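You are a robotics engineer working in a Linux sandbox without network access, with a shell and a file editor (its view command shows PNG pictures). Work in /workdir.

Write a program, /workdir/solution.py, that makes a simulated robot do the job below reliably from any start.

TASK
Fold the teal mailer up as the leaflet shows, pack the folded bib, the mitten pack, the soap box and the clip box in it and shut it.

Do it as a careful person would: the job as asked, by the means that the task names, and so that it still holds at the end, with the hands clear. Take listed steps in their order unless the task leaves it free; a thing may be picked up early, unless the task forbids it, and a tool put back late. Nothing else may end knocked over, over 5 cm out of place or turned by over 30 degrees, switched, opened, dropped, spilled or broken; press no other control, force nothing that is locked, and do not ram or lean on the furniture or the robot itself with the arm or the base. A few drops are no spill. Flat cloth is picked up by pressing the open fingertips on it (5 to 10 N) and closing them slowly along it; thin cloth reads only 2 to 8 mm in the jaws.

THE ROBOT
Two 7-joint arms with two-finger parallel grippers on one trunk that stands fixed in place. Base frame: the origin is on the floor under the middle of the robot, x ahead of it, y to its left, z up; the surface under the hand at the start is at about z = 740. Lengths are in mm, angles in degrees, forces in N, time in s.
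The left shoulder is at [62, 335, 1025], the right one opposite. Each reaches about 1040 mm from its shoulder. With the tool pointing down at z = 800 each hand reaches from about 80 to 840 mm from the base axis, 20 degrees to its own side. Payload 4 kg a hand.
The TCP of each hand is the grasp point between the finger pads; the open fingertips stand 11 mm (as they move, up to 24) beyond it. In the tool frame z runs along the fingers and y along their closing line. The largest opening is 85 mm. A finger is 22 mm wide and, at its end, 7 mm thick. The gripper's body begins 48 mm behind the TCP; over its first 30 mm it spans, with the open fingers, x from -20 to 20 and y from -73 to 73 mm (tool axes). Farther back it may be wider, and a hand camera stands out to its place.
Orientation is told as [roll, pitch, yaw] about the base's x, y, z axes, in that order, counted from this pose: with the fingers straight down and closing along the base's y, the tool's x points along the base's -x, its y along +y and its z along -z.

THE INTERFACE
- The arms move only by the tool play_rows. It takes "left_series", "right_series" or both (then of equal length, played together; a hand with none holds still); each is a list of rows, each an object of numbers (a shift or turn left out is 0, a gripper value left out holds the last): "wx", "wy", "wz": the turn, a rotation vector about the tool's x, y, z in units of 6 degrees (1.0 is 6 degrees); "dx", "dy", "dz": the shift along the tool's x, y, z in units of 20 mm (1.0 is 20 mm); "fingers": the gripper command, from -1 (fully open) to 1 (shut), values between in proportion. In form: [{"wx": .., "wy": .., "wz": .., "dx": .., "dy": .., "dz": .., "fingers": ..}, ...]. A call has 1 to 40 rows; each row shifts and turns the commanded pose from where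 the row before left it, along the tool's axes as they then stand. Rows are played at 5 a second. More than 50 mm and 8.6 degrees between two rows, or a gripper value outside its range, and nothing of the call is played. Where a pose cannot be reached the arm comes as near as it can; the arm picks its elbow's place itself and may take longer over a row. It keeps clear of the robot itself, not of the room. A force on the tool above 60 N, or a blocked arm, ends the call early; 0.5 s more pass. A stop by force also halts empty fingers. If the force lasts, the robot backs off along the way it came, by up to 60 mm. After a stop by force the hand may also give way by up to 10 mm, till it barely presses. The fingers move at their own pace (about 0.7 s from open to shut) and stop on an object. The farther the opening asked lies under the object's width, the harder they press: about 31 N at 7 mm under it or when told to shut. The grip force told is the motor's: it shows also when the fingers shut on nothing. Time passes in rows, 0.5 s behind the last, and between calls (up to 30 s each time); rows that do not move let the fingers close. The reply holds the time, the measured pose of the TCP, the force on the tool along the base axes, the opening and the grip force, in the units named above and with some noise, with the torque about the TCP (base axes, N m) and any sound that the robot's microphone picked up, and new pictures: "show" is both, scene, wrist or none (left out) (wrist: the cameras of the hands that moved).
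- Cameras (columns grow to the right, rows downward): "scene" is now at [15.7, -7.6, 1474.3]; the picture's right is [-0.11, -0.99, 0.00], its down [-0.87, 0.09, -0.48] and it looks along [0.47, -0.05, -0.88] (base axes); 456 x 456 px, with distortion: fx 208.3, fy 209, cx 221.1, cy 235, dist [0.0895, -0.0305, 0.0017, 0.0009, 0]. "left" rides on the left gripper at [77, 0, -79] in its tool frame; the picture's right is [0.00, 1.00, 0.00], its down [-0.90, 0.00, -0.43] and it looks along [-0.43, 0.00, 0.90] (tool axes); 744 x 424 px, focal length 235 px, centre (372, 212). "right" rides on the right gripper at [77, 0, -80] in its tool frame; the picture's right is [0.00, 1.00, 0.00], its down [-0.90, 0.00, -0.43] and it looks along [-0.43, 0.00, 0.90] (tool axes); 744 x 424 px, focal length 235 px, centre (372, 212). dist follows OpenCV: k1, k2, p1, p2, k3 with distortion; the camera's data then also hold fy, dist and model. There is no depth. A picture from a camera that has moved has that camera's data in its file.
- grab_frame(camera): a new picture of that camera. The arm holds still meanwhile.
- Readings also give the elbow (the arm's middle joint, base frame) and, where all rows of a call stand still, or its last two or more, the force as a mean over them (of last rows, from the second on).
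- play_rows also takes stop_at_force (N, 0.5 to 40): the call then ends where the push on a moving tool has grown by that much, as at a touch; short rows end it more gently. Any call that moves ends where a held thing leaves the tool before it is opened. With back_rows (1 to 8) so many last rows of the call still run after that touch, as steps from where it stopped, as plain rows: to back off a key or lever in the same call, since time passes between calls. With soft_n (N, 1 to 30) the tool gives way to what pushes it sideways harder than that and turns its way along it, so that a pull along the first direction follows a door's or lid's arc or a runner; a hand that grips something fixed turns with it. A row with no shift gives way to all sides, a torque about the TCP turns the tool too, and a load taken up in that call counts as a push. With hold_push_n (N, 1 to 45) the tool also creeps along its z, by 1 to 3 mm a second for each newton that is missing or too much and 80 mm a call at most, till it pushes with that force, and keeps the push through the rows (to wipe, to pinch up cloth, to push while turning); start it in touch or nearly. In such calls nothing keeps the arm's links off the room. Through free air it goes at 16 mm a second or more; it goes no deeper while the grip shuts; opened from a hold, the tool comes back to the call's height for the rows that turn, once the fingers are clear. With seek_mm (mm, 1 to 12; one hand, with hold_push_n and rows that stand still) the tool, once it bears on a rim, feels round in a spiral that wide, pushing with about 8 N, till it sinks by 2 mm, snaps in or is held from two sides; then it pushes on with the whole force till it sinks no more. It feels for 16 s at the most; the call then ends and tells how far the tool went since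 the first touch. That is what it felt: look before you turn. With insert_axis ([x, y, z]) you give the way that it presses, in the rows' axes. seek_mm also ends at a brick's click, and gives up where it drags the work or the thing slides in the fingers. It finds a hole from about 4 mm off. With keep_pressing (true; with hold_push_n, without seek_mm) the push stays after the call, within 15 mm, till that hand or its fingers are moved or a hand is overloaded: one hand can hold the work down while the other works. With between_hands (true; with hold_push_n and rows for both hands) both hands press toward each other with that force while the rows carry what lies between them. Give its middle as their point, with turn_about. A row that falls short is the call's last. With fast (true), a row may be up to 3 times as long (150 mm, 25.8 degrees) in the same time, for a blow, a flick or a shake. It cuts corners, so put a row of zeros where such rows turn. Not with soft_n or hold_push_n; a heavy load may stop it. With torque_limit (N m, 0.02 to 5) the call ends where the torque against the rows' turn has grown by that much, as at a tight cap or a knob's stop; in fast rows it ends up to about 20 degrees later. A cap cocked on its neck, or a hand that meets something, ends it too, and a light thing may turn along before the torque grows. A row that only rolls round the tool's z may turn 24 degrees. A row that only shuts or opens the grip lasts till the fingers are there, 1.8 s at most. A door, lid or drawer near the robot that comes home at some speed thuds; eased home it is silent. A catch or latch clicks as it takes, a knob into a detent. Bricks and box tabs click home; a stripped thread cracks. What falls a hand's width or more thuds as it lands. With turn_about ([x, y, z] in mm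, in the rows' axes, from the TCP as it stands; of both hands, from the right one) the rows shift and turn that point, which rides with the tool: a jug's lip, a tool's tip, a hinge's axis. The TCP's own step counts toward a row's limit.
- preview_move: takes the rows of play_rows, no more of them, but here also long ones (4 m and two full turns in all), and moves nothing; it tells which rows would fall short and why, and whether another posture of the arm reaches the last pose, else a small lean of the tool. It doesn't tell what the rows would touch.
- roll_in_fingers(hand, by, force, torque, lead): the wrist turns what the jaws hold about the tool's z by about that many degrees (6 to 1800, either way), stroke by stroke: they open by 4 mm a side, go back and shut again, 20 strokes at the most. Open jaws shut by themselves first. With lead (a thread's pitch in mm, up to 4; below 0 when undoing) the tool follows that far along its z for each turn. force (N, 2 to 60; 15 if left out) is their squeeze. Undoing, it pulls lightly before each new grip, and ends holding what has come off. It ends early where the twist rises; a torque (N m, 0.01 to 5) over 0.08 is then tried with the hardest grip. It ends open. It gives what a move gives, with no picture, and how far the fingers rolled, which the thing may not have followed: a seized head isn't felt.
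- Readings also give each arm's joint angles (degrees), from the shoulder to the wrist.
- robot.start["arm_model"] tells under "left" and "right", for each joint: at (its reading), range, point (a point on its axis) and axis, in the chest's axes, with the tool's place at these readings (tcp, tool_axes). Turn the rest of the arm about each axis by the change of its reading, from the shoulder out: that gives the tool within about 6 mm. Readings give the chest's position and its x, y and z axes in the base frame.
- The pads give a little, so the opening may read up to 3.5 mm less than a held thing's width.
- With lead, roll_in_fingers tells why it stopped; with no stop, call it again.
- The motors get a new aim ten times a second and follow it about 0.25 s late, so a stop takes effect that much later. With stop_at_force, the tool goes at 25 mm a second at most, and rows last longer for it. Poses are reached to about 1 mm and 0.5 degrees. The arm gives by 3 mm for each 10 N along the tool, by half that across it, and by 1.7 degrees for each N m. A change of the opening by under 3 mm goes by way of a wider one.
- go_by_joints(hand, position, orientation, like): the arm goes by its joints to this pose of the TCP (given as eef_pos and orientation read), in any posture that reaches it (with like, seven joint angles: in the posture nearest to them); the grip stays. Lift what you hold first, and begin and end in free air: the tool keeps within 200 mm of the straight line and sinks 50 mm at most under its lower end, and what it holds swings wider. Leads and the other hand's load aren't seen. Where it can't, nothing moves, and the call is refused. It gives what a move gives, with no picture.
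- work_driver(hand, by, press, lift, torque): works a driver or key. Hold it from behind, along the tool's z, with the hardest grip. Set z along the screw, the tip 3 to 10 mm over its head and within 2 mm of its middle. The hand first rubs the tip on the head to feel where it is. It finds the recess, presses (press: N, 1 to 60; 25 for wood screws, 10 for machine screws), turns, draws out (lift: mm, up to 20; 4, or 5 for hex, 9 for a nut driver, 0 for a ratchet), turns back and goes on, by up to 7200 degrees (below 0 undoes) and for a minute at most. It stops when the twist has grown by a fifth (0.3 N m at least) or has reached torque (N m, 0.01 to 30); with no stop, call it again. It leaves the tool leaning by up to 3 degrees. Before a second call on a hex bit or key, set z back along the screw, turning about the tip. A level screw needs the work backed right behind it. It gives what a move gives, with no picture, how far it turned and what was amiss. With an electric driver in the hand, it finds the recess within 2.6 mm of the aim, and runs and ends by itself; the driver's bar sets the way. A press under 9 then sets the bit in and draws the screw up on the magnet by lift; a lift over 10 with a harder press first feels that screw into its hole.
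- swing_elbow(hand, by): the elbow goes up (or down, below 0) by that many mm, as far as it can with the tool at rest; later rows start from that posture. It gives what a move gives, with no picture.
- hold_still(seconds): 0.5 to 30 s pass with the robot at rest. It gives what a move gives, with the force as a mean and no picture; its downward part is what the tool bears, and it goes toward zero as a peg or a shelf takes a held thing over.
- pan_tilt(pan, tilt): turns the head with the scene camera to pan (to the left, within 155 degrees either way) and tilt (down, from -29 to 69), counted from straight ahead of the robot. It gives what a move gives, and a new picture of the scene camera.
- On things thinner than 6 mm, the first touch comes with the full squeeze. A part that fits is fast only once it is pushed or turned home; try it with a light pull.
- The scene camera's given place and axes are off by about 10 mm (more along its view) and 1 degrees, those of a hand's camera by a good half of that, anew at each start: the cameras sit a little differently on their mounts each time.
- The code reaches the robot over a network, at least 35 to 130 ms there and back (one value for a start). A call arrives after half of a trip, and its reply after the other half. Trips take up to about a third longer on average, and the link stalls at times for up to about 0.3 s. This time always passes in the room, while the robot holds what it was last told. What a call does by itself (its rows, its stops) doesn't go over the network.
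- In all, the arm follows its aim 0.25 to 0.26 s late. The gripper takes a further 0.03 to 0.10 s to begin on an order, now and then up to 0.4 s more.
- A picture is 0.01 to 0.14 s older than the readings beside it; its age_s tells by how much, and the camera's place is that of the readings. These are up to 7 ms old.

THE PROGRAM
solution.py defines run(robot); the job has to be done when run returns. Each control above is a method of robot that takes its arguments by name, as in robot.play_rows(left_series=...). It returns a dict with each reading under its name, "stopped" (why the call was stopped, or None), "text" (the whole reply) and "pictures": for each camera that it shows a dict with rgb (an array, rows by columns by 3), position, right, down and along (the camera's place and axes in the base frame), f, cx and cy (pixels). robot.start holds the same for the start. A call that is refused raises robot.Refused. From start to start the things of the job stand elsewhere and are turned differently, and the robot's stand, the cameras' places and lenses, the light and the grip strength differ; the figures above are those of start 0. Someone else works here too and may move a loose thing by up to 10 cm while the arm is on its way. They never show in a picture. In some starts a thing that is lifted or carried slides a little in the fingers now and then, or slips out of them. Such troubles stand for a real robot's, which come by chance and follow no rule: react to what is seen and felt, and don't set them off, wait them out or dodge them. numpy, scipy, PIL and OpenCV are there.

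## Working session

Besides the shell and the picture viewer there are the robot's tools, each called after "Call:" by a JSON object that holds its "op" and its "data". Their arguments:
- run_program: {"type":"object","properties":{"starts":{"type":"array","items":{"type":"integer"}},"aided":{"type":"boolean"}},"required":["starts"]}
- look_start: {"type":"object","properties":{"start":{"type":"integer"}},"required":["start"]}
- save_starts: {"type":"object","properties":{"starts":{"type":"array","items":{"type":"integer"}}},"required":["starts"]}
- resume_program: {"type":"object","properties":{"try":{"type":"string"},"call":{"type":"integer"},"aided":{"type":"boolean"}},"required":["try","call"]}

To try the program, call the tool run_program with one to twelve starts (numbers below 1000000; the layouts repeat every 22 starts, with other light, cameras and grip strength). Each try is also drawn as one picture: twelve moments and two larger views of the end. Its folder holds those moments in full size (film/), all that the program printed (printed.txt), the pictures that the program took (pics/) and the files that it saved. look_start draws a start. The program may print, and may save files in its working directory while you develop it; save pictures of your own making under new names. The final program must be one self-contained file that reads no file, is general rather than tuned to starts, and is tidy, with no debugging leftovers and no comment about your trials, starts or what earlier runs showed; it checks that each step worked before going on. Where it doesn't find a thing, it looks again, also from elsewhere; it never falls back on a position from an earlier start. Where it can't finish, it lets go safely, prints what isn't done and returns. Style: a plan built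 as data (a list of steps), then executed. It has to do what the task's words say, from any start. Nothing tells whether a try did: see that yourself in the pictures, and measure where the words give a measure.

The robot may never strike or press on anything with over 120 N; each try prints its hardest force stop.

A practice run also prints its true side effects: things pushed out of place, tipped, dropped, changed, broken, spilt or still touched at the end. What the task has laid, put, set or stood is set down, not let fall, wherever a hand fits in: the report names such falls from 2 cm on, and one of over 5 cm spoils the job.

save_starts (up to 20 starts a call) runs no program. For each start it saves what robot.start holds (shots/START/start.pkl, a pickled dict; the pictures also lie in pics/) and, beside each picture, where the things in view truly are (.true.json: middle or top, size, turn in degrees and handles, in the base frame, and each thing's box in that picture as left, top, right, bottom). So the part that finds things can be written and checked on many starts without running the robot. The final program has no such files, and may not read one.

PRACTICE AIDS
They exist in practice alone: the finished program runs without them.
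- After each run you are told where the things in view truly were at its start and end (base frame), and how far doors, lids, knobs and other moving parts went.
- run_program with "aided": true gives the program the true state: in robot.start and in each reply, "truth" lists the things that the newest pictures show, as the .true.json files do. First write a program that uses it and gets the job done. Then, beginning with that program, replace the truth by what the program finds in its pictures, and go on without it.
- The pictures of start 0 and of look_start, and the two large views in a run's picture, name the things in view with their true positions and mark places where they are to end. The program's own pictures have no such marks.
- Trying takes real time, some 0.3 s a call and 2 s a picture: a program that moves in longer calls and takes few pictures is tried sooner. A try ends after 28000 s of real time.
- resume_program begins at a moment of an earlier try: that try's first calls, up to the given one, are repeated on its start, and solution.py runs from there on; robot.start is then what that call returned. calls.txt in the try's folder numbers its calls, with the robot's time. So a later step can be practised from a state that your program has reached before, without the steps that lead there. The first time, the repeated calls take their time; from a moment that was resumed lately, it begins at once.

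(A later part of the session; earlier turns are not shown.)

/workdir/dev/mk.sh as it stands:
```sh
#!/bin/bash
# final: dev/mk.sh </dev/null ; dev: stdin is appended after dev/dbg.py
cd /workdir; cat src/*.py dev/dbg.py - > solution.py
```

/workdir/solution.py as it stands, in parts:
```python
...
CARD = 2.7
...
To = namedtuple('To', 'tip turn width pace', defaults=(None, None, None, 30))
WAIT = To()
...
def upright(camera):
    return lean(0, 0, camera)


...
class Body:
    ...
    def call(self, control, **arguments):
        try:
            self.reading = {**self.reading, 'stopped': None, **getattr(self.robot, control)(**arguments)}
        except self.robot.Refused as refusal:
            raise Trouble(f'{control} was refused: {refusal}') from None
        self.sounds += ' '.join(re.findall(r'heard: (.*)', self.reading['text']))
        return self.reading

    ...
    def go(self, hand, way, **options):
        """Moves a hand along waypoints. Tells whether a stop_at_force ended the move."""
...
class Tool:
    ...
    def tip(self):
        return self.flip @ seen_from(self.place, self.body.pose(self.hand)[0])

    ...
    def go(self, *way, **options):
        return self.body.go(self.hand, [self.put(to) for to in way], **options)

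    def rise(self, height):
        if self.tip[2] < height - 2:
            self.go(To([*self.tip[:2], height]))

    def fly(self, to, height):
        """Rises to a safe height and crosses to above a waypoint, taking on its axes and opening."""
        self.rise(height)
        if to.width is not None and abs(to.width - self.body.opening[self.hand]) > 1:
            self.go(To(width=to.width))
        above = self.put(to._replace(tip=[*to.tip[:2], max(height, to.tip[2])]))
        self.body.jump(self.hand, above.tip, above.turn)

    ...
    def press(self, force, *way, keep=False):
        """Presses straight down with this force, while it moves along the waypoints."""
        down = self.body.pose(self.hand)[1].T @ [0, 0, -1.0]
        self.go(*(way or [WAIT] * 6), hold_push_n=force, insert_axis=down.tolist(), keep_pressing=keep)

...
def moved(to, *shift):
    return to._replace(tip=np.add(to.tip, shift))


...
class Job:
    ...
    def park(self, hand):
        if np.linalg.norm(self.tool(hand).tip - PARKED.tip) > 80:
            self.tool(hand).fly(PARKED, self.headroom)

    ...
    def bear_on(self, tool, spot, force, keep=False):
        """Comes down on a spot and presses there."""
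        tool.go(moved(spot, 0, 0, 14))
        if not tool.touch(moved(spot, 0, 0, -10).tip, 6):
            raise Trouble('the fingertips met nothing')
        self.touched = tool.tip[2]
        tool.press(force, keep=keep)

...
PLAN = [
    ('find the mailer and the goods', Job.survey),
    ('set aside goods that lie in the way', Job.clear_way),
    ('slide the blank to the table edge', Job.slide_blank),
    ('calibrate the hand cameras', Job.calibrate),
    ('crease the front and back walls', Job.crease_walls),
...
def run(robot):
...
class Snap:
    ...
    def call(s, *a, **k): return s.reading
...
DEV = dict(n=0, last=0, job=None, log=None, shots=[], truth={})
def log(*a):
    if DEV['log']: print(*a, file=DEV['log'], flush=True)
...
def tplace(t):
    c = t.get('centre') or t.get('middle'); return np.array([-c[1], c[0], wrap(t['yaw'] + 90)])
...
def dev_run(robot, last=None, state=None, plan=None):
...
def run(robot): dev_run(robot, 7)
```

```bash
cd /workdir; cut -c1-200 $(ls -d runs/* | tail -1)/log.txt
```

```text
STEP 0 find the mailer and the goods call 0 real 0s
1 2s go_b l tip[230.5 477.  310.6] F[-0.3 -0.9  0.6] w85.2 j7 154 oF[-0.3 -0.7  0.1] 
2 5s go_b r tip[229.7 476.8 310.7] F[0.2 0.5 0.1] w85.1 j7 153 oF[ 0.  -0.2  0. ] 
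5 8s go_b l tip[230.1 676.6 289.5] F[ 0.2 -0.5 -0.1] w85.2 j7 156 oF[ 0.1  0.2 -0.9] 
6 12s go_b r tip[229.8 677.4 289.4] F[-0.5  1.3 -0.5] w85.1 j7 156 oF[ 0.1  0.  -0.3] 
   8 GOOD folded bib [-94.1 795.   71.5] 0.21 err[-1.1 -5.  -0.5]
   8 GOOD mitten pack [-247.3  684.2   26.8] 0.32 err[ 1.7 -0.8 -0.2]
   8 GOOD soap box [412.8 560.5 102.5] 0.62 err[ 2.8 -0.5  0.5]
   8 GOOD clip box [416.9 725.9 135.2] 0.51 err[ 0.9 -2.1  0.2]
STEP 1 set aside goods that lie in the way call 6 real 47s
9 48s go_b r tip[310.1  -0.1 290.2] F[-0.4 -0.3 -0.8] w85.1 j7 58 oF[ 0.6  0.6 -0.8] 
10 56s go_b l tip[269.5 -29.5 149.8] F[-0.5 -0.4  0.1] w85.2 j7 -6 oF[-0.7 -0.8  0.3] 
11 59s play l tip[219.6 132.   85.2] F[-0.4  1.2 -0.6] w85.2 j7 -5 oF[-0.1  0.3  0. ] 
   12 GOOD folded bib [-92.7 800.1  71.8] 0.24 err[ 0.3  0.1 -0.2]
13 61s play l tip[219.1 149.9  36.2] F[ 0.1 -0.1  0. ] w60.0 j7 -5 oF[-0.7  0.  -0.4] 
14 63s play l tip[220.9 156.3   6.3] F[0.  0.6 0.1] w60.0 j7 -5 oF[-0.4  0.8 -0.3] 
15 65s play l tip[222.  156.1   9.4] F[-1.1  0.6  0.2] w44.1 j7 -5 oF[-0.2  0.4 -0.7] 
16 66s play l tip[222.4 146.5  55.5] F[-1.1  0.   0.1] w44.1 j7 -5 oF[-0.2  0.3  0.8] 
17 69s play l tip[271.4 -30.3  57.5] F[ 0.4  0.3 -0.5] w44.1 j7 -8 oF[-0.   0.3 -0.1] 
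18 72s play l tip[ 350.1 -127.9   51.3] F[0.9 0.2 0.3] w44.1 j7 70 oF[0.2 0.1 0.2] 
19 73s play l tip[ 349.7 -127.5   33.4] F[0.4 0.8 0.6] w44.1 j7 69 oF[-0.2 -0.1  0. ] 
20 75s play l tip[ 350.2 -126.2    8.6] F[-0.2 -0.7 -1.1] w44.1 j7 69 oF[0.2 0.9 0.1] 
21 78s play l tip[ 350.2 -126.8   33. ] F[-0.6 -0.1 -0.4] w52.6 j7 70 oF[-0.  -0.7  0. ] 
STEP 2 slide the blank to the table edge call 21 real 95s
22 79s play l tip[ 351.4 -127.2  149.7] F[ 0.6 -0.6 -0.3] w52.6 j7 72 oF[-0.1 -0.  -0.6] 
23 82s go_b l tip[309.7   0.3 290.1] F[0.4 0.  0.2] w52.6 j7 101 oF[ 0.   0.2 -0.3] 
24 88s go_b r tip[ -0.3  59.8 150.3] F[-0.3 -0.  -0.1] w85.1 j7 -32 oF[-0.6 -0.1 -0.3] 
25 89s play r tip[ 0.5 59.9 17.7] F[0.9 0.  0.5] w85.1 j7 -34 oF[-0.1  0.3  0. ] 
26 92s play r tip[ 1.3 61.5  2.7] F[1.2 0.2 0.9] w85.1 j7 -34 oF[ 0.4 -0.1  0.2] stopped in row 11 (right hand): the force on the tool changed by as much as was asked; the commanded pose now lies on t
27 94s play r tip[ 0.7 61.5  2.4] F[ 3.  -2.  12.5] w85.4 j7 -34 oF[-0.  -0.3  1.3] 
28 97s play r tip[-43.7 -23.8   1.9] F[ 2.4  3.1 12.1] w86.3 j7 -24 oF[-0.7 -0.7 -0.7] 
29 98s play r tip[-44.8 -26.6  11.8] F[-0.3  1.1  3.8] w85.1 j7 -24 oF[0.5 0.8 0.3] stopped in row 2 (right hand): the held thing left the tool; the commanded pose is now the measured one
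30 99s play r tip[ -0.8  60.6 146. ] F[0.3 1.  0.4] w85.1 j7 -21 oF[ 0.2  0.4 -0.2] 
31 108s go_b r tip[170.1  36.7 290.3] F[0.  0.  0.7] w85.1 j7 146 oF[-0.5  0.2  0.2] 
   32 FIT False sup 0.15/871 [  0.  502.8   0. ] err[ -4.  -24.2  16. ] t0  (0.6s)
   32 FIT True sup 0.99/865 [  6.1 527.1 -16. ] err[2.1 0.1 0. ] t0  (0.5s)
33 112s go_b l tip[310.2  -0.3 290.5] F[-0.7 -0.2 -0.2] w52.6 j7 96 oF[-0.5  0.9  1. ] 
34 122s go_b r tip[ -0.3  59.9 150.1] F[-0.1  0.2  0.8] w85.1 j7 -36 oF[ 0.5 -0.5 -0.2] 
35 124s play r tip[ 0.3 62.4 17.6] F[-1.  -0.3  0.3] w85.1 j7 -38 oF[ 0.5  0.5 -0.6] 
36 127s play r tip[ 0.3 58.9  2.2] F[-0.7  0.2  0.7] w85.1 j7 -38 oF[0.2 0.6 0.4] stopped in row 11 (right hand): the force on the tool changed by as much as was asked; the commanded pose now lies on 
37 128s play r tip[-0.1 59.1  2. ] F[ 4.  -2.1 12.4] w85.5 j7 -38 oF[ 0.4  0.3 -0.3] 
38 130s play r tip[-14.4  36.5   1.8] F[ 3.2  2.8 11.5] w86.4 j7 -28 oF[ 0.1 -0.  -0.5] 
39 131s play r tip[-15.2  34.5  12.8] F[-0.2 -0.4  0.5] w85.2 j7 -27 oF[-0.6 -0.   0.6] stopped in row 2 (right hand): the held thing left the tool; the commanded pose is now the measured one
40 133s play r tip[ -0.   60.5 146.8] F[-0.3  0.7 -0.5] w85.2 j7 -24 oF[0.8 0.1 0.3] 
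41 142s go_b r tip[170.4  37.1 290. ] F[-0.5 -0.3  0.3] w85.2 j7 146 oF[0.4 0.4 0.1] 
   42 FIT False sup 0.13/871 [  0.  502.8   0. ] err[  5.  -14.2  12. ] t0  (0.6s)
   42 FIT True sup 0.99/860 [ -3.1 517.2 -12.5] err[ 1.9  0.2 -0.5] t0  (0.4s)
43 154s go_b r tip[  0.4  60.2 149.8] F[ 0.2 -0.8  0.7] w85.2 j7 -35 oF[ 0.2 -0.4  0.4] 
44 155s play r tip[ 0.9 62.5 16.8] F[-0.4  0.   1.1] w85.2 j7 -38 oF[0.6 0.5 0.4] 
45 158s play r tip[-0.5 60.7  2. ] F[-0.2 -1.3  1. ] w85.2 j7 -38 oF[-0.6 -0.2  0.1] stopped in row 11 (right hand): the force on the tool changed by as much as was asked; the commanded pose now lies 
46 160s play r tip[-0.6 60.7  1.9] F[ 4.1 -3.1 13. ] w85.5 j7 -38 oF[0.  0.2 0.9] 
47 161s play r tip[-7.1 48.7  1.7] F[ 2.1  3.6 11.2] w86.1 j7 -29 oF[ 0.2  0.2 -0.8] 
48 162s play r tip[-7.3 45.2 32.4] F[-0.6 -0.1  0.3] w84.9 j7 -28 oF[-0.3  0.7 -0.3] 
49 163s play r tip[  0.5  62.5 151.3] F[ 0.3 -0.1 -0.9] w84.9 j7 -26 oF[0.7 0.4 0.2] 
50 173s go_b r tip[170.   36.9 289.9] F[0.1 0.1 0.3] w84.9 j7 147 oF[-0.6 -0.4 -0.1] 
   51 FIT False sup 0.13/870 [  0.  502.8   0. ] err[  8.  -10.2  11. ] t0  (0.6s)
   51 FIT True sup 0.99/858 [ -6.  513.4 -11. ] err[2.  0.4 0. ] t0  (0.4s)
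52 184s go_b r tip[ -0.3  59.7 149.8] F[-0.2 -0.2  0.5] w84.9 j7 -36 oF[-0.   0.5  1. ] 
53 186s play r tip[-3.4 58.3 17.1] F[-1.1 -0.4  0.5] w84.9 j7 -38 oF[ 0.3 -0.3  0.4] 
54 189s play r tip[ 1.5 62.2  2. ] F[-0.4  1.2  1. ] w84.9 j7 -38 oF[ 1.5  0.1 -0.3] stopped in row 11 (right hand): the force on the tool changed by as much as was asked; the commanded pose now lies 
55 190s play r tip[ 1.2 62.3  1.9] F[ 2.2 -2.5 10.8] w85.4 j7 -38 oF[-0.2  0.1 -0.4] 
56 192s play r tip[-2.9 53.9  2. ] F[ 2.5  1.8 11.1] w85.9 j7 -30 oF[ 0.5 -0.2 -0.4] 
57 193s play r tip[-3.1 50.3 31.5] F[-0.3 -0.9  0.5] w85.1 j7 -29 oF[0.  0.2 0.4] 
58 194s play r tip[  2.1  59.9 151.2] F[-0.1  0.1 -1.4] w85.1 j7 -26 oF[0.8 0.1 0. ] 
59 204s go_b r tip[169.6  37.2 290.3] F[-0.3  0.5 -0.3] w85.1 j7 147 oF[ 0.  -0.3 -0.4] 
   60 FIT True sup 0.90/860 [ -7.  510.8  -9.1] err[ 3.  -1.2  0.9] t0  (0.9s)
61 214s go_b r tip[ -0.2  60.1 150.2] F[ 0.2 -0.3  0.4] w85.1 j7 -36 oF[ 0.6  1.1 -0.8] 
62 216s play r tip[-0.1 59.  17. ] F[-0.7  0.2  0.3] w85.1 j7 -37 oF[-0.3  1.   0.8] 
63 218s play r tip[ 0.6 59.4  2.3] F[-0.6 -0.8  1.3] w85.1 j7 -37 oF[ 0.3 -0.8 -0.2] stopped in row 10 (right hand): the force on the tool changed by as much as was asked; the commanded pose now lies 
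64 220s play r tip[ 0.1 59.7  2.1] F[ 2.2 -2.1 11. ] w85.3 j7 -37 oF[ 0.7 -0.3 -0.5] 
65 222s play r tip[-1.2 55.6  1.7] F[ 1.5  2.1 11.6] w85.3 j7 -31 oF[ 0.1  0.3 -0.6] 
66 222s play r tip[-1.3 51.1 32.6] F[ 0.6 -0.1 -0.2] w85.3 j7 -30 oF[ 0.3  0.9 -0.9] 
67 224s play r tip[ -0.1  58.4 150. ] F[-0.5 -1.2 -0.9] w85.3 j7 -28 oF[-0.8 -1.   0. ] 
68 233s go_b r tip[170.3  37.2 290.2] F[ 0.3 -0.5  0.3] w85.3 j7 147 oF[0.6 0.1 0.1] 
   69 FIT True sup 0.91/859 [ -7.3 511.1  -9.1] err[ 2.7 -0.9  0.9] t0  (0.7s)
70 244s go_b r tip[ -0.2  60.3 150.1] F[-0.5 -0.1 -0.7] w85.3 j7 -35 oF[ 0.1 -0.2  0.5] 
71 246s play r tip[-0.5 60.  16.7] F[0.2 0.3 0.9] w85.3 j7 -38 oF[-0.5  0.4  0.9] 
72 248s play r tip[ 0.4 60.1  2.4] F[ 0.8 -0.3 -0.1] w85.3 j7 -38 oF[-0.3 -0.6 -0.6] stopped in row 10 (right hand): the force on the tool changed by as much as was asked; the commanded pose now lies 
73 250s play r tip[-1.  60.7  2. ] F[ 1.8 -2.5 12.4] w85.5 j7 -38 oF[-0.2 -0.4  0.1] 
74 251s play r tip[-0.7 55.7  2. ] F[ 0.3  1.6 12.3] w86.1 j7 -31 oF[-0.5  0.1  0.1] 
75 252s play r tip[-0.  52.8 31.5] F[ 0.  -0.1 -0.7] w85.2 j7 -30 oF[0.3 0.7 0.3] 
76 254s play r tip[ -1.   59.  148.1] F[ 0.4 -0.3 -0.4] w85.2 j7 -28 oF[0.9 0.1 0.9] 
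77 263s go_b r tip[170.3  36.9 290.5] F[-0.3 -0.2  0.5] w85.2 j7 147 oF[-0.2 -0.3 -0.6] 
   78 FIT True sup 0.93/857 [ -8.3 512.8  -9.3] err[ 2.7 -0.2  0.7] t0  (0.6s)
79 274s go_b r tip[  0.3  59.9 150.3] F[-0.7 -1.1  0.1] w85.2 j7 -35 oF[-0.1  0.  -0.1] 
80 275s play r tip[ 1.  59.4 18.6] F[0.2 1.  0.2] w85.2 j7 -37 oF[-0.3  0.7  0.1] 
81 278s play r tip[ 0.5 60.2  2.3] F[1.  0.3 0.5] w85.2 j7 -37 oF[ 0.1 -0.6  0. ] stopped in row 10 (right hand): the force on the tool changed by as much as was asked; the commanded pose now lies on 
82 280s play r tip[ 0.  60.2  2.2] F[ 3.  -4.2 11.3] w85.8 j7 -37 oF[-0.1  0.3 -0.3] 
83 281s play r tip[-0.8 55.1  2.2] F[-0.7  3.3 10. ] w86.4 j7 -31 oF[-0.2 -0.5 -0.1] 
84 282s play r tip[ 2.6 51.8 29.1] F[-0.1  0.9 -1.3] w85.3 j7 -29 oF[0.7 0.7 0.7] 
85 284s play r tip[  0.1  59.9 155.3] F[0.6 0.1 0.6] w85.3 j7 -27 oF[ 0.3  0.3 -0.4] 
86 293s go_b r tip[170.4  36.9 290.3] F[ 0.4  0.3 -0.3] w85.3 j7 147 oF[-0.5  0.5  0.1] 
   87 FIT True sup 0.95/859 [ -8.1 511.4  -8.8] err[ 1.9 -0.6  0.2] t0  (0.5s)
88 304s go_b r tip[ -0.2  59.9 150.3] F[ 0.   0.6 -0.1] w85.3 j7 -35 oF[ 0.6 -0.5 -0.2] 
89 305s play r tip[ 0.3 60.7 16.4] F[-0.1  0.2  0.4] w85.3 j7 -37 oF[-0.1 -0.8  0.8] 
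90 308s play r tip[-0.  60.4  2.1] F[-0.1 -0.   1.4] w85.3 j7 -38 oF[ 0.6 -0.2 -0.6] stopped in row 11 (right hand): the force on the tool changed by as much as was asked; the commanded pose now lies 
91 310s play r tip[-0.2 60.5  2. ] F[ 2.  -1.3 12.3] w85.5 j7 -38 oF[0.5 0.3 0.3] 
92 311s play r tip[-0.4 55.5  2. ] F[ 0.9  1.8 10. ] w85.5 j7 -31 oF[-0.3 -1.  -0.3] 
93 312s play r tip[ 0.5 52.1 30.2] F[ 0.2 -0.8 -0.5] w84.8 j7 -30 oF[-0.6 -0.   0. ] 
94 313s play r tip[  0.6  58.1 152.1] F[ 0.2 -0.2 -0.5] w84.8 j7 -28 oF[ 0.4  0.4 -0.3] 
95 323s go_b r tip[170.   37.2 290.2] F[ 0.6 -0.6 -0.1] w84.8 j7 146 oF[ 0.  -0.3 -0.4] 
   96 FIT True sup 0.96/858 [ -8.1 511.7  -8.8] err[ 1.9 -0.3  0.2] t0  (0.5s)
97 333s go_b r tip[  0.2  60.  150. ] F[-0.5  0.2 -0.2] w84.8 j7 -35 oF[-1.3  0.3 -0.1] 
98 335s play r tip[-0.2 59.4 17.8] F[0.6 0.4 0.1] w84.8 j7 -37 oF[ 0.8 -0.2  0.8] 
99 338s play r tip[ 0.3 60.1  2.1] F[-0.2 -0.3  1. ] w84.8 j7 -37 oF[ 0.8  1.  -0.3] stopped in row 11 (right hand): the force on the tool changed by as much as was asked; the commanded pose now lies 
100 339s play r tip[-0.5 60.6  2.4] F[ 1.2 -1.  10.6] w86.1 j7 -37 oF[-0.4 -0.1  1.5] 
101 341s play r tip[-0.8 54.9  2.2] F[-0.2  1.3 11.8] w86.1 j7 -30 oF[-1.  -0.5  0.8] 
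102 342s play r tip[ 0.6 51.5 32.3] F[ 0.4 -0.   0. ] w85.1 j7 -30 oF[0.3 0.1 0.3] 
103 343s play r tip[  2.5  60.2 151.1] F[-0.9  0.  -0.7] w85.1 j7 -27 oF[-0.2  0.1 -0.1] 
104 353s go_b r tip[169.5  36.7 290.4] F[-0.4 -0.3 -1. ] w85.1 j7 147 oF[ 0.3  0.3 -0.9] 
   105 FIT True sup 0.96/859 [ -8.4 511.1  -8.5] err[2.6 0.1 0.5] t0  (0.5s)
TROUBLE the blank does not come to the table edge
```

```bash
cd /workdir; cat > dev/exp.sh <<'E'
#!/bin/bash
# dev/exp.sh RUN STEP < code defining test(job): runs test as the only step from that state
cd /workdir; d=$(ls -d runs/$1* | head -1); f=$(printf "%s/s%02d.pkl" $d $2)
{ cat; python - <<P
import base64,zlib
print("def run(robot):\n    import base64,zlib\n    open('in.pkl','wb').write(zlib.decompress(base64.b64decode(%r)))\n    dev_run(robot, None, 'in.pkl', PLAN[:$2]+(TEST if 'TEST' in globals() else [('test',test)]))" % base64.b64encode(zlib.compress(open("$f",'rb').read())))
P
} | dev/mk.sh; echo $d; grep "^STEP $2 " $d/log.txt
python -c "
import runpy; runpy.run_path('solution.py')"
E
chmod +x dev/exp.sh; dev/exp.sh 045 2 <<'E'
def test(job):
    def true():
        job.body.call('grab_frame',camera='right'); return tplace(DEV['truth']['teal mailer'])
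    job.park('left'); job.place=np.array([49,571,-23.]); first=True
    for spot,cam,force,pace,move in (((135,0),180,12,10,(-30,-50,20)),((135,0),180,12,10,(0,0,-8)),((135,0),180,20,10,(0,0,8)),((204,0),180,12,10,(0,0,-15)),((204,0),180,6,10,(0,0,15)),((135,0),180,12,10,(0,-5,0)),((135,0),180,12,25,(-10,40,-20)),((135,0),180,12,4,(10,-40,20))):
        tool=job.tool('right'); s=To(np.array([*spot,CARD]),upright(cam),85)
        if first: tool.fly(s,150)
        else: tool.go(moved(s,0,0,40))
        first=False
        job.bear_on(tool,s,force); z=tool.tip[2]
        goal=job.place+move; tool=job.tool('right',goal)
        tool.press(force,To([*spot,z],upright(cam),pace=pace),WAIT,WAIT); F=tool.force
        tool.rise(40); p=true(); print(spot,force,pace,move,'got',p-job.place,F); job.place=p
E
```

```text
runs/045_start7
STEP 2 slide the blank to the table edge call 21 real 95s
```

Call:
{"op": "resume_program", "data": {"try": "runs/045_start7", "call": 21, "aided": true}}

```text
start 7: the program ran to its end; ended at 155 s after 58 calls; force stops 0; side effects: none; picture: runs/046_start7/film.png
truly, at the start (base frame, mm): teal mailer middle [571.0, -49.0, 741.0], turned -113.0 degrees; folded bib middle [800.0, 93.0, 748.0], turned -18.0 degrees; teal mailer inside top [575.0, -51.0, 743.0], turned -113.0 degrees; mitten pack middle [685.0, 249.0, 748.0], turned -63.0 degrees; soap box middle [561.0, -410.0, 749.0], turned 12.0 degrees; clip box middle [728.0, -416.0, 748.0], turned 45.0 degrees; teal mailer right inner wall middle [492.0, -238.0, 741.0], turned to 0.0 degrees (shut 90.0, open 0.0); teal mailer right wall top middle [506.0, -206.0, 741.0], turned to 0.0 degrees (shut 90.0, open 0.0); teal mailer right outer wall middle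 [519.0, -174.0, 741.0], turned to -0.0 degrees (shut 90.0, open 0.0); teal mailer left front ear middle [536.0, 103.0, 741.0], turned to -0.0 degrees (shut 90.0, open 0.0); teal mailer right front ear middle [439.0, -131.0, 741.0], turned to -0.0 degrees (shut 90.0, open 0.0); teal mailer front wall middle [486.0, -14.0, 741.0], turned to 0.0 degrees (shut 90.0, open 0.0); teal mailer right back ear middle [606.0, -201.0, 741.0], turned to 0.0 degrees (shut 90.0, open 0.0); teal mailer left outer wall middle [623.0, 75.0, 741.0], turned to -0.0 degrees (shut 90.0, open 0.0); teal mailer left wall top middle [637.0, 108.0, 741.0], turned to 0.0 degrees (shut 90.0, open 0.0); teal mailer left inner wall middle [650.0, 139.0, 741.0], turned to 0.0 degrees (shut 90.0, open 0.0)
truly, at the end (base frame, mm): teal mailer middle [558.0, -30.0, 742.0], turned -104.0 degrees; folded bib middle [589.0, 323.0, 748.0], turned -89.0 degrees; teal mailer inside top [562.0, -31.0, 743.0], turned -104.0 degrees; mitten pack middle [685.0, 249.0, 748.0], turned -63.0 degrees; soap box middle [561.0, -410.0, 749.0], turned 12.0 degrees; clip box middle [728.0, -416.0, 748.0], turned 45.0 degrees; teal mailer right outer wall middle [525.0, -161.0, 742.0], turned to 0.0 degrees (shut 90.0, open 0.0); teal mailer right wall top middle [516.0, -195.0, 742.0], turned to 1.2 degrees (shut 90.0, open 0.0); teal mailer right inner wall middle [508.0, -228.0, 742.0], turned to 0.1 degrees (shut 90.0, open 0.0); teal mailer right back ear middle [615.0, -176.0, 742.0], turned to 0.2 degrees (shut 90.0, open 0.0); teal mailer right front ear middle [439.0, -131.0, 742.0], turned to 0.1 degrees (shut 90.0, open 0.0); teal mailer back wall middle [648.0, -53.0, 741.0], turned to 0.0 degrees (shut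 90.0, open 0.0); teal mailer front wall middle [469.0, -8.0, 742.0], turned to 0.1 degrees (shut 90.0, open 0.0); teal mailer right lid wing middle [708.0, -187.0, 742.0], turned to 0.1 degrees (shut 90.0, open 0.0); teal mailer lid middle [735.0, -75.0, 742.0], turned to 0.0 degrees (shut 90.0, open 0.0); teal mailer left outer wall middle [591.0, 101.0, 742.0], turned to -0.0 degrees (shut 90.0, open 0.0)
truly, parts that move: teal mailer right inner wall turns from 90 (shut) to 0 (open) degrees: 0 at the start, 0 to 0.2 on the way, 0.1 at the end; teal mailer right wall top turns from 90 (shut) to 0 (open) degrees: 0 at the start, -0.2 to 1.2 on the way, 1.2 at the end; teal mailer right outer wall turns from 90 (shut) to 0 (open) degrees: -0 at the start, -0.1 to -0 on the way, 0 at the end; teal mailer left front ear turns from 90 (shut) to 0 (open) degrees: -0 at the start, -0 to -0 on the way, -0 at the end; teal mailer right front ear turns from 90 (shut) to 0 (open) degrees: -0 at the start, -0 to 0.1 on the way, 0.1 at the end; teal mailer front wall turns from 90 (shut) to 0 (open) degrees: 0 at the start, 0 to 0.1 on the way, 0.1 at the end; teal mailer right back ear turns from 90 (shut) to 0 (open) degrees: 0 at the start, 0 to 0.2 on the way, 0.2 at the end; teal mailer left outer wall turns from 90 (shut) to 0 (open) degrees: -0 at the start, -0 to -0 on the way, -0 at the end
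(135, 0) 12 10 (-30, -50, 20) got [-15. -15.   8.] [ 3.9  0.1 11.6]
(135, 0) 12 10 (0, 0, -8) got [ 0.  0. -5.] [-2.1  3.1 12.1]
(135, 0) 20 10 (0, 0, 8) got [-2.  0.  5.] [-2.7 -5.5 18.6]
(204, 0) 12 10 (0, 0, -15) got [ 0.  0. -9.] [-0.9  3.8 11.2]
(204, 0) 6 10 (0, 0, 15) got [3. 6. 7.] [-0.9 -1.6  7. ]
(135, 0) 12 10 (0, -5, 0) got [-1. -1.  0.] [-0.3  2.5 10.2]
(135, 0) 12 25 (-10, 40, -20) got [-12.  24. -11.] [ 3.1  0.8 12.4]
(135, 0) 12 4 (10, -40, 20) got [  8. -27.  14.] [-4.4 -1.4 13.1]
done 85s
```

```bash
cd /workdir; ls; wc -l src/*.py; cat src/a_model.py src/b_hands.py
```

```text
dev
pics
runs
shots
solution.py
src
start0
  129 src/a_model.py
  265 src/b_hands.py
  321 src/c_vision.py
  132 src/d_paths.py
  614 src/e_steps.py
   49 src/f_plan.py
 1510 total
"""Folds a roll-end mailer, packs four things into it and shuts it.

Lengths are in mm and angles in degrees. The table frame has u to the robot's right, v ahead of it and z up
from the table top. A place is (u, v, angle) in that frame. The mailer's own frame lies in the middle of its
base, with v toward the lid. Moves on the mailer are written for the right hand and mirrored for the left.
"""
import re
from collections import namedtuple
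from itertools import product

import cv2
import numpy as np
from scipy.ndimage import gaussian_filter, map_coordinates
from scipy.optimize import least_squares, minimize
from scipy.spatial.transform import Rotation


class Trouble(Exception):
    """A step has not come out as it should."""


# ---------------------------------------------------------------- geometry

def rotation(axis, angle):
    x, y, z = np.asarray(axis, float) / np.linalg.norm(axis)
    cross = np.array([[0, -z, y], [z, 0, -x], [-y, x, 0]])
    return np.eye(3) + sin(angle) * cross + (1 - cos(angle)) * cross @ cross


def sin(angle):
    return np.sin(np.radians(angle))


def cos(angle):
    return np.cos(np.radians(angle))


def wrap(angle, period=360):
    return (angle + period / 2) % period - period / 2


def ramp(x, xs, ys):
    return float(np.interp(x, xs, ys))


def sweep(first, last, step):
    return np.linspace(first, last, int(np.ceil(abs(last - first) / step)) + 1)


def laid(place, points):
    """Points of a thing's own frame, in the table frame."""
    return np.asarray(points, float) @ rotation((0, 0, 1), place[2]).T + [place[0], place[1], 0]


def seen_from(place, points):
    """Points of the table frame, in a thing's own frame."""
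    return (np.asarray(points, float) - [place[0], place[1], 0]) @ rotation((0, 0, 1), place[2])


def grid(us, vs, z):
    return np.stack(np.broadcast_arrays(us[None, :], vs[:, None], float(z)), -1)


# ---------------------------------------------------------------- the mailer and the goods

CARD = 2.7
Panel = namedtuple('Panel', 'parent hinge axis outline')


def blank_panels():
    """The panels of the flat blank, parents first; outlines run counter-clockwise."""
    def whole(half):
        return half + [(-u, v) for u, v in half[::-1]]

    panels = {
        'base': (None, (0, 0), (1, 0), whole([(103.5, -60.5), (103.5, 60.5)])),
        'front': ('base', (0, -60.5), (-1, 0), whole([(100.7, -123), (100.7, -60.5)])),
        'back': ('base', (0, 60.5), (1, 0), whole([(100.7, 60.5), (100.7, 124)])),
        'lid': ('back', (0, 124), (1, 0), whole([(92.4, 124), (92.4, 241.3)])),
        'tuck': ('lid', (0, 241.3), (1, 0), whole([(87.3, 241.3), (87.3, 276), (85.6, 284.4), (80.9, 291.6),
                                                   (73.7, 296.3), (65.3, 298)])),
    }
    for side, sign in (('right', 1), ('left', -1)):
        for name, parent, outline in (
                ('front ear', 'front', [(100.7, -121), (131.5, -119), (156.1, -105.5), (156.1, -67.5),
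                                        (152.5, -63.5), (100.7, -63.5)]),
                ('back ear', 'back', [(100.7, 63.5), (152.5, 63.5), (156.1, 67.5), (156.1, 106.3),
                                      (131.5, 119.7), (100.7, 122)]),
                ('outer', 'base', [(103.5, -61.7), (166.7, -61.7), (166.7, 61.7), (103.5, 61.7)]),
                ('top', side + ' outer', [(166.7, -57.3), (173.7, -57.3), (173.7, 57.3), (166.7, 57.3)]),
                ('inner', side + ' top', [(173.7, -57), (233.8, -54.3), (233.8, 54.3), (173.7, 57)]),
                ('wing', 'lid', [(92.4, 127), (100, 127.5), (110, 132), (120, 139), (130, 149.5), (138, 161),
                                 (145.8, 177), (145.8, 215.5), (92.4, 234)])):
            panels[f'{side} {name}'] = (parent, (sign * outline[0][0], 0), (0, -sign),
                                        [(sign * u, v) for u, v in outline[::sign]])
    return {name: Panel(parent, np.r_[hinge, CARD / 2], np.r_[axis, 0], np.array(outline, float))
            for name, (parent, hinge, axis, outline) in panels.items()}


PANELS = blank_panels()


def folded(angles):
    """Turn and shift that take each panel from the flat blank to where these crease angles put it."""
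    poses = {}
    for name, panel in PANELS.items():
        turn, shift = poses.get(panel.parent, (np.eye(3), np.zeros(3)))
        bend = rotation(panel.axis, angles.get(name, 0))
        poses[name] = (turn @ bend, shift + turn @ (panel.hinge - bend @ panel.hinge))
    return poses


def on_card(name, angles, point):
    """Where a point of the flat blank lies once it is folded."""
    turn, shift = folded(angles)[name]
    return turn @ np.asarray(point, float) + shift


# Colours are log(red / green) and log(blue / green) under white light.
Good = namedtuple('Good', 'length width height colour banded')
GOODS = {
    'folded bib': Good(76, 44, 17, (0.24, -0.95), True),
    'mitten pack': Good(70, 42, 17, (0.47, 0.14), True),
    'soap box': Good(64, 40, 18, (0.0, 0.0), False),
    'clip box': Good(66, 36, 17, (-0.29, 0.24), False),
}
BAND_COLOUR = (0.33, -0.52)


# ---------------------------------------------------------------- the arms

HANDS = ('left', 'right')
TOOL_AT_REST = np.diag([-1.0, 1.0, -1.0])
TABLE_AXES = rotation((0, 0, 1), -90)
MIRROR = np.diag([-1.0, 1.0, 1.0])
WRIST = 309
LONGEST_REACH = 712

# A waypoint: the middle between the fingertips, the tool's axes, the opening, and mm to a row. None keeps a value.
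To = namedtuple('To', 'tip turn width pace', defaults=(None, None, None, 30))
WAIT = To()


def other(hand):
    return HANDS[hand == 'left']


def finger_reach(width):
    """How far the fingertips stand beyond the TCP at this opening."""
    return np.sqrt(57.5 ** 2 - (37 - (85.4 - width) / 2) ** 2) - 33


def lean(toward, tilt, camera):
    """Tool axes: fingers down with the camera toward one bearing, then the hand leant toward another."""
    x = np.array([cos(camera), sin(camera), 0])
    upright = np.column_stack([x, np.cross([0, 0, -1], x), [0, 0, -1]])
    return rotation((-sin(toward), cos(toward), 0), tilt) @ upright


def upright(camera):
    return lean(0, 0, camera)


class Arm:
    """Kinematics of one arm, used to pick its postures."""
    EASY = np.array([10, 45, -30, 80, 20, 70, 0.0])

    def __init__(self, model, chest):
        self.at, self.range = np.array(model['at']), np.array(model['range'])
        self.points, self.axes = np.array(model['point']) + chest, np.array(model['axis'])
        self.shoulder, self.tcp = self.points[1], np.array(model['tcp']) + chest
        self.turn = Rotation.from_matrix(np.array(model['tool_axes']).T).as_matrix()

    def _miss(self, joints, position, turn):
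        """The tool's error at these joint angles, and its Jacobian."""
        bend, shift, points, axes = np.eye(3), np.zeros(3), [], []
        for point, axis, angle in zip(self.points, self.axes, joints - self.at):
            points.append(bend @ point + shift)
            axes.append(bend @ axis)
            step = rotation(axis, angle)
            bend, shift = bend @ step, shift + bend @ (point - step @ point)
        tcp = bend @ self.tcp + shift
        error = np.r_[(position - tcp) / 300, Rotation.from_matrix(turn @ (bend @ self.turn).T).as_rotvec()]
        return error, np.vstack([np.cross(axes, tcp - np.array(points)).T / 300, np.array(axes).T])

    def posture(self, position, turn):
        """Joint angles for a pose, and how awkward they are (over 100: the pose is out of reach)."""
        found = []
        for roll in (0, -120, 120):
            joints = np.r_[self.EASY[:6], roll]
            for _ in range(60):
                error, jacobian = self._miss(joints, position, turn)
                if abs(error).max() < 1e-4:
                    break
                step = jacobian.T @ np.linalg.solve(jacobian @ jacobian.T + 1e-3 * np.eye(6), error)
                step *= min(1, 0.3 / max(abs(step).max(), 1e-9))
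                joints = np.clip(joints + np.degrees(step), *self.range.T)
            cost = 1e4 * np.linalg.norm(error) + max(0, abs(joints[6]) - 160) + 0.05 * abs(joints[2] + 30)
            found.append((joints, cost))
        return min(found, key=lambda pair: pair[1])


class Body:
    """The robot, told and read in the table frame."""

    def __init__(self, robot):
        self.robot, self.reading = robot, robot.start
        self.origin = np.array([0, 0, 740.0])
        chest = np.array(self.reading['chest position'])
        self.arms = {hand: Arm(self.reading['arm_model'][hand], chest) for hand in HANDS}
        self.aim = {hand: self.measured(hand) for hand in HANDS}
        self.opening = {hand: 85.0 for hand in HANDS}
        self.sounds = ''

    def call(self, control, **arguments):
        try:
            self.reading = {**self.reading, 'stopped': None, **getattr(self.robot, control)(**arguments)}
        except self.robot.Refused as refusal:
            raise Trouble(f'{control} was refused: {refusal}') from None
        self.sounds += ' '.join(re.findall(r'heard: (.*)', self.reading['text']))
        return self.reading

    def measured(self, hand):
        """The TCP's position and the tool's axes in the base frame."""
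        turn = Rotation.from_euler('xyz', self.reading[hand + '_orientation'], degrees=True).as_matrix()
        return np.array(self.reading[hand + '_eef_pos'], float), turn @ TOOL_AT_REST

    def width(self, hand):
        return max(0.0, self.reading[hand + '_width'])

    def force(self, hand):
        return np.array(self.reading[hand + '_wrist_force']) @ TABLE_AXES

    def pose(self, hand):
        """The fingertips' middle and the tool's axes."""
        position, turn = self.measured(hand)
        tip = position + turn[:, 2] * finger_reach(self.width(hand))
        return (tip - self.origin) @ TABLE_AXES, TABLE_AXES.T @ turn

    def _tcp(self, tip, turn, width):
        turn = TABLE_AXES @ turn
        return self.origin + TABLE_AXES @ tip - turn[:, 2] * finger_reach(width), turn

    def _stations(self, hand, way):
        """One TCP pose and opening for each row along the waypoints."""
        position, turn = self.aim[hand]
        width = self.opening[hand]
        tip = (position + turn[:, 2] * finger_reach(width) - self.origin) @ TABLE_AXES
        turn, stations = TABLE_AXES.T @ turn, []
        for to in way:
            shift = np.zeros(3) if to.tip is None else np.asarray(to.tip, float) - tip
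            swing = np.zeros(3) if to.turn is None else Rotation.from_matrix(turn.T @ to.turn).as_rotvec()
            spread = 0 if to.width is None else to.width - width
            count = int(np.ceil(max(1, np.linalg.norm(shift) / to.pace - 1e-6,
                                    np.degrees(np.linalg.norm(swing)) / 8, abs(spread) / 25)))
            for _ in range(count):
                tip, width = tip + shift / count, width + spread / count
                turn = turn @ Rotation.from_rotvec(swing / count).as_matrix()
                stations.append((*self._tcp(tip, turn, width), width))
        return stations

    def _rows(self, hand, stations):
        (position, turn), width, rows = self.aim[hand], self.opening[hand], []
        for next_position, next_turn, next_width in stations:
            shift = (next_position - position) @ turn / 20
            swing = Rotation.from_matrix(turn.T @ next_turn).as_rotvec(degrees=True) / 6
            rows.append(dict(zip(('dx', 'dy', 'dz', 'wx', 'wy', 'wz'), map(float, np.r_[shift, swing]))))
            if abs(next_width - width) > 1e-6:
                rows[-1]['fingers'] = float(np.clip(1 - 2 * next_width / 85, -1, 1))
            position, turn, width = next_position, next_turn, next_width
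        return rows

    def go(self, hand, way, **options):
        """Moves a hand along waypoints. Tells whether a stop_at_force ended the move."""
        stations = self._stations(hand, way)
        while stations:
            batch = stations[:40]
            reply = self.call('play_rows', **{hand + '_series': self._rows(hand, batch)}, **options)
            stop = re.search(r'stopped in row (\d+)', reply['text']) if reply['stopped'] else None
            done = min(int(stop.group(1)), len(batch)) if stop else len(batch)
            self.aim[hand], self.opening[hand] = batch[done - 1][:2], batch[done - 1][2]
            stations = stations[done:]
            if reply['stopped'] or 'hold_push_n' in options:
                self.aim[hand] = self.measured(hand)
            if reply['stopped'] and 'as much as was asked' in reply['text']:
                return True
            if reply['stopped'] and 'left the tool' not in reply['text']:
                raise Trouble(f'the {hand} hand was stopped: {reply["stopped"]}')
            if 'out of reach' in reply['text']:
                miss = np.linalg.norm(self.measured(hand)[0] - self.aim[hand][0])
                self.aim[hand] = self.measured(hand)
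                if miss > 8:
                    raise Trouble(f'the {hand} hand cannot reach where it should go')
        if np.linalg.norm(self.measured(hand)[0] - self.aim[hand][0]) > 2 + np.linalg.norm(self.force(hand)) / 1.2:
            self.aim[hand] = self.measured(hand)
        return False

    def posture(self, hand, tip, turn, width):
        return self.arms[hand].posture(*self._tcp(np.asarray(tip, float), turn, width))

    def reaches(self, hand, tips, turn, width):
        """Whether the hand can go through these points with its axes kept, and some play to spare."""
        rolls = []
        for tip in tips[::-1]:
            position, axes = self._tcp(np.asarray(tip, float), turn, width)
            if np.linalg.norm(position - WRIST * axes[:, 2] - self.arms[hand].shoulder) > LONGEST_REACH:
                return False
            joints, cost = self.arms[hand].posture(position, axes)
            rolls.append(joints[6])
            if cost > 10 or np.ptp(rolls) > 120:
                return False
        return True

    def glide(self, hand, tip, turn):
        """Waypoints of a straight move that rolls the wrist the way round that its range allows."""
        (start, axes), arm = self.pose(hand), self.arms[hand]
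        roll = self.posture(hand, tip, turn, self.opening[hand])[0][6] - self.reading[hand + '_joint angles'][6]
        roll *= arm.axes[6] @ arm.turn[:, 2]
        swing = Rotation.from_matrix(axes.T @ turn @ rotation((0, 0, 1), -roll)).as_rotvec()
        return [To(start + share * (tip - start),
                   axes @ Rotation.from_rotvec(share * swing).as_matrix() @ rotation((0, 0, 1), share * roll), pace=20)
                for share in (0.25, 0.5, 0.75, 1)]

    def jump(self, hand, tip, turn):
        """Goes through free air by the joints, into the posture that suits the pose."""
        joints, _ = self.posture(hand, tip, turn, self.opening[hand])
        position, turn = self._tcp(np.asarray(tip, float), turn, self.opening[hand])
        orientation = Rotation.from_matrix(turn @ TOOL_AT_REST).as_euler('xyz', degrees=True)
        self.call('go_by_joints', hand=hand, position=position.tolist(), orientation=orientation.tolist(),
                  like=joints.tolist())
        self.aim[hand] = self.measured(hand)
        if self.reading['stopped']:
            raise Trouble(f'the {hand} hand was stopped: {self.reading["stopped"]}')

    def dwell(self, seconds):
        for _ in range(int(np.ceil(seconds / 30))):
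            self.call('hold_still', seconds=seconds / np.ceil(seconds / 30))


class Tool:
    """One hand at work in the frame of a thing, mirrored or not."""

    def __init__(self, body, hand, place=(0, 0, 0), mirrored=False):
        self.body, self.hand, self.place = body, hand, np.array(place, float)
        self.flip = MIRROR if mirrored else np.eye(3)
        self.axes = rotation((0, 0, 1), place[2]) @ self.flip
        self.unflip = np.diag([1.0, -1.0 if mirrored else 1.0, 1.0])

    def put(self, to):
        """A waypoint in the table frame."""
        return to._replace(tip=None if to.tip is None else laid(self.place, self.flip @ np.asarray(to.tip, float)),
                           turn=None if to.turn is None else self.axes @ to.turn @ self.unflip)

    @property
    def tip(self):
        return self.flip @ seen_from(self.place, self.body.pose(self.hand)[0])

    @property
    def width(self):
        return self.body.width(self.hand)

    @property
    def force(self):
        return self.body.force(self.hand) @ self.axes

    def go(self, *way, **options):
        return self.body.go(self.hand, [self.put(to) for to in way], **options)

    def rise(self, height):
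        if self.tip[2] < height - 2:
            self.go(To([*self.tip[:2], height]))

    def fly(self, to, height):
        """Rises to a safe height and crosses to above a waypoint, taking on its axes and opening."""
        self.rise(height)
        if to.width is not None and abs(to.width - self.body.opening[self.hand]) > 1:
            self.go(To(width=to.width))
        above = self.put(to._replace(tip=[*to.tip[:2], max(height, to.tip[2])]))
        self.body.jump(self.hand, above.tip, above.turn)

    def touch(self, tip, force):
        """Creeps toward a point till the push has grown by this force; tells whether it has."""
        return self.go(To(tip, pace=2), stop_at_force=force)

    def press(self, force, *way, keep=False):
        """Presses straight down with this force, while it moves along the waypoints."""
        down = self.body.pose(self.hand)[1].T @ [0, 0, -1.0]
        self.go(*(way or [WAIT] * 6), hold_push_n=force, insert_axis=down.tolist(), keep_pressing=keep)

    def grip(self):
        self.go(To(width=0), WAIT, WAIT, WAIT)
        return self.width
```

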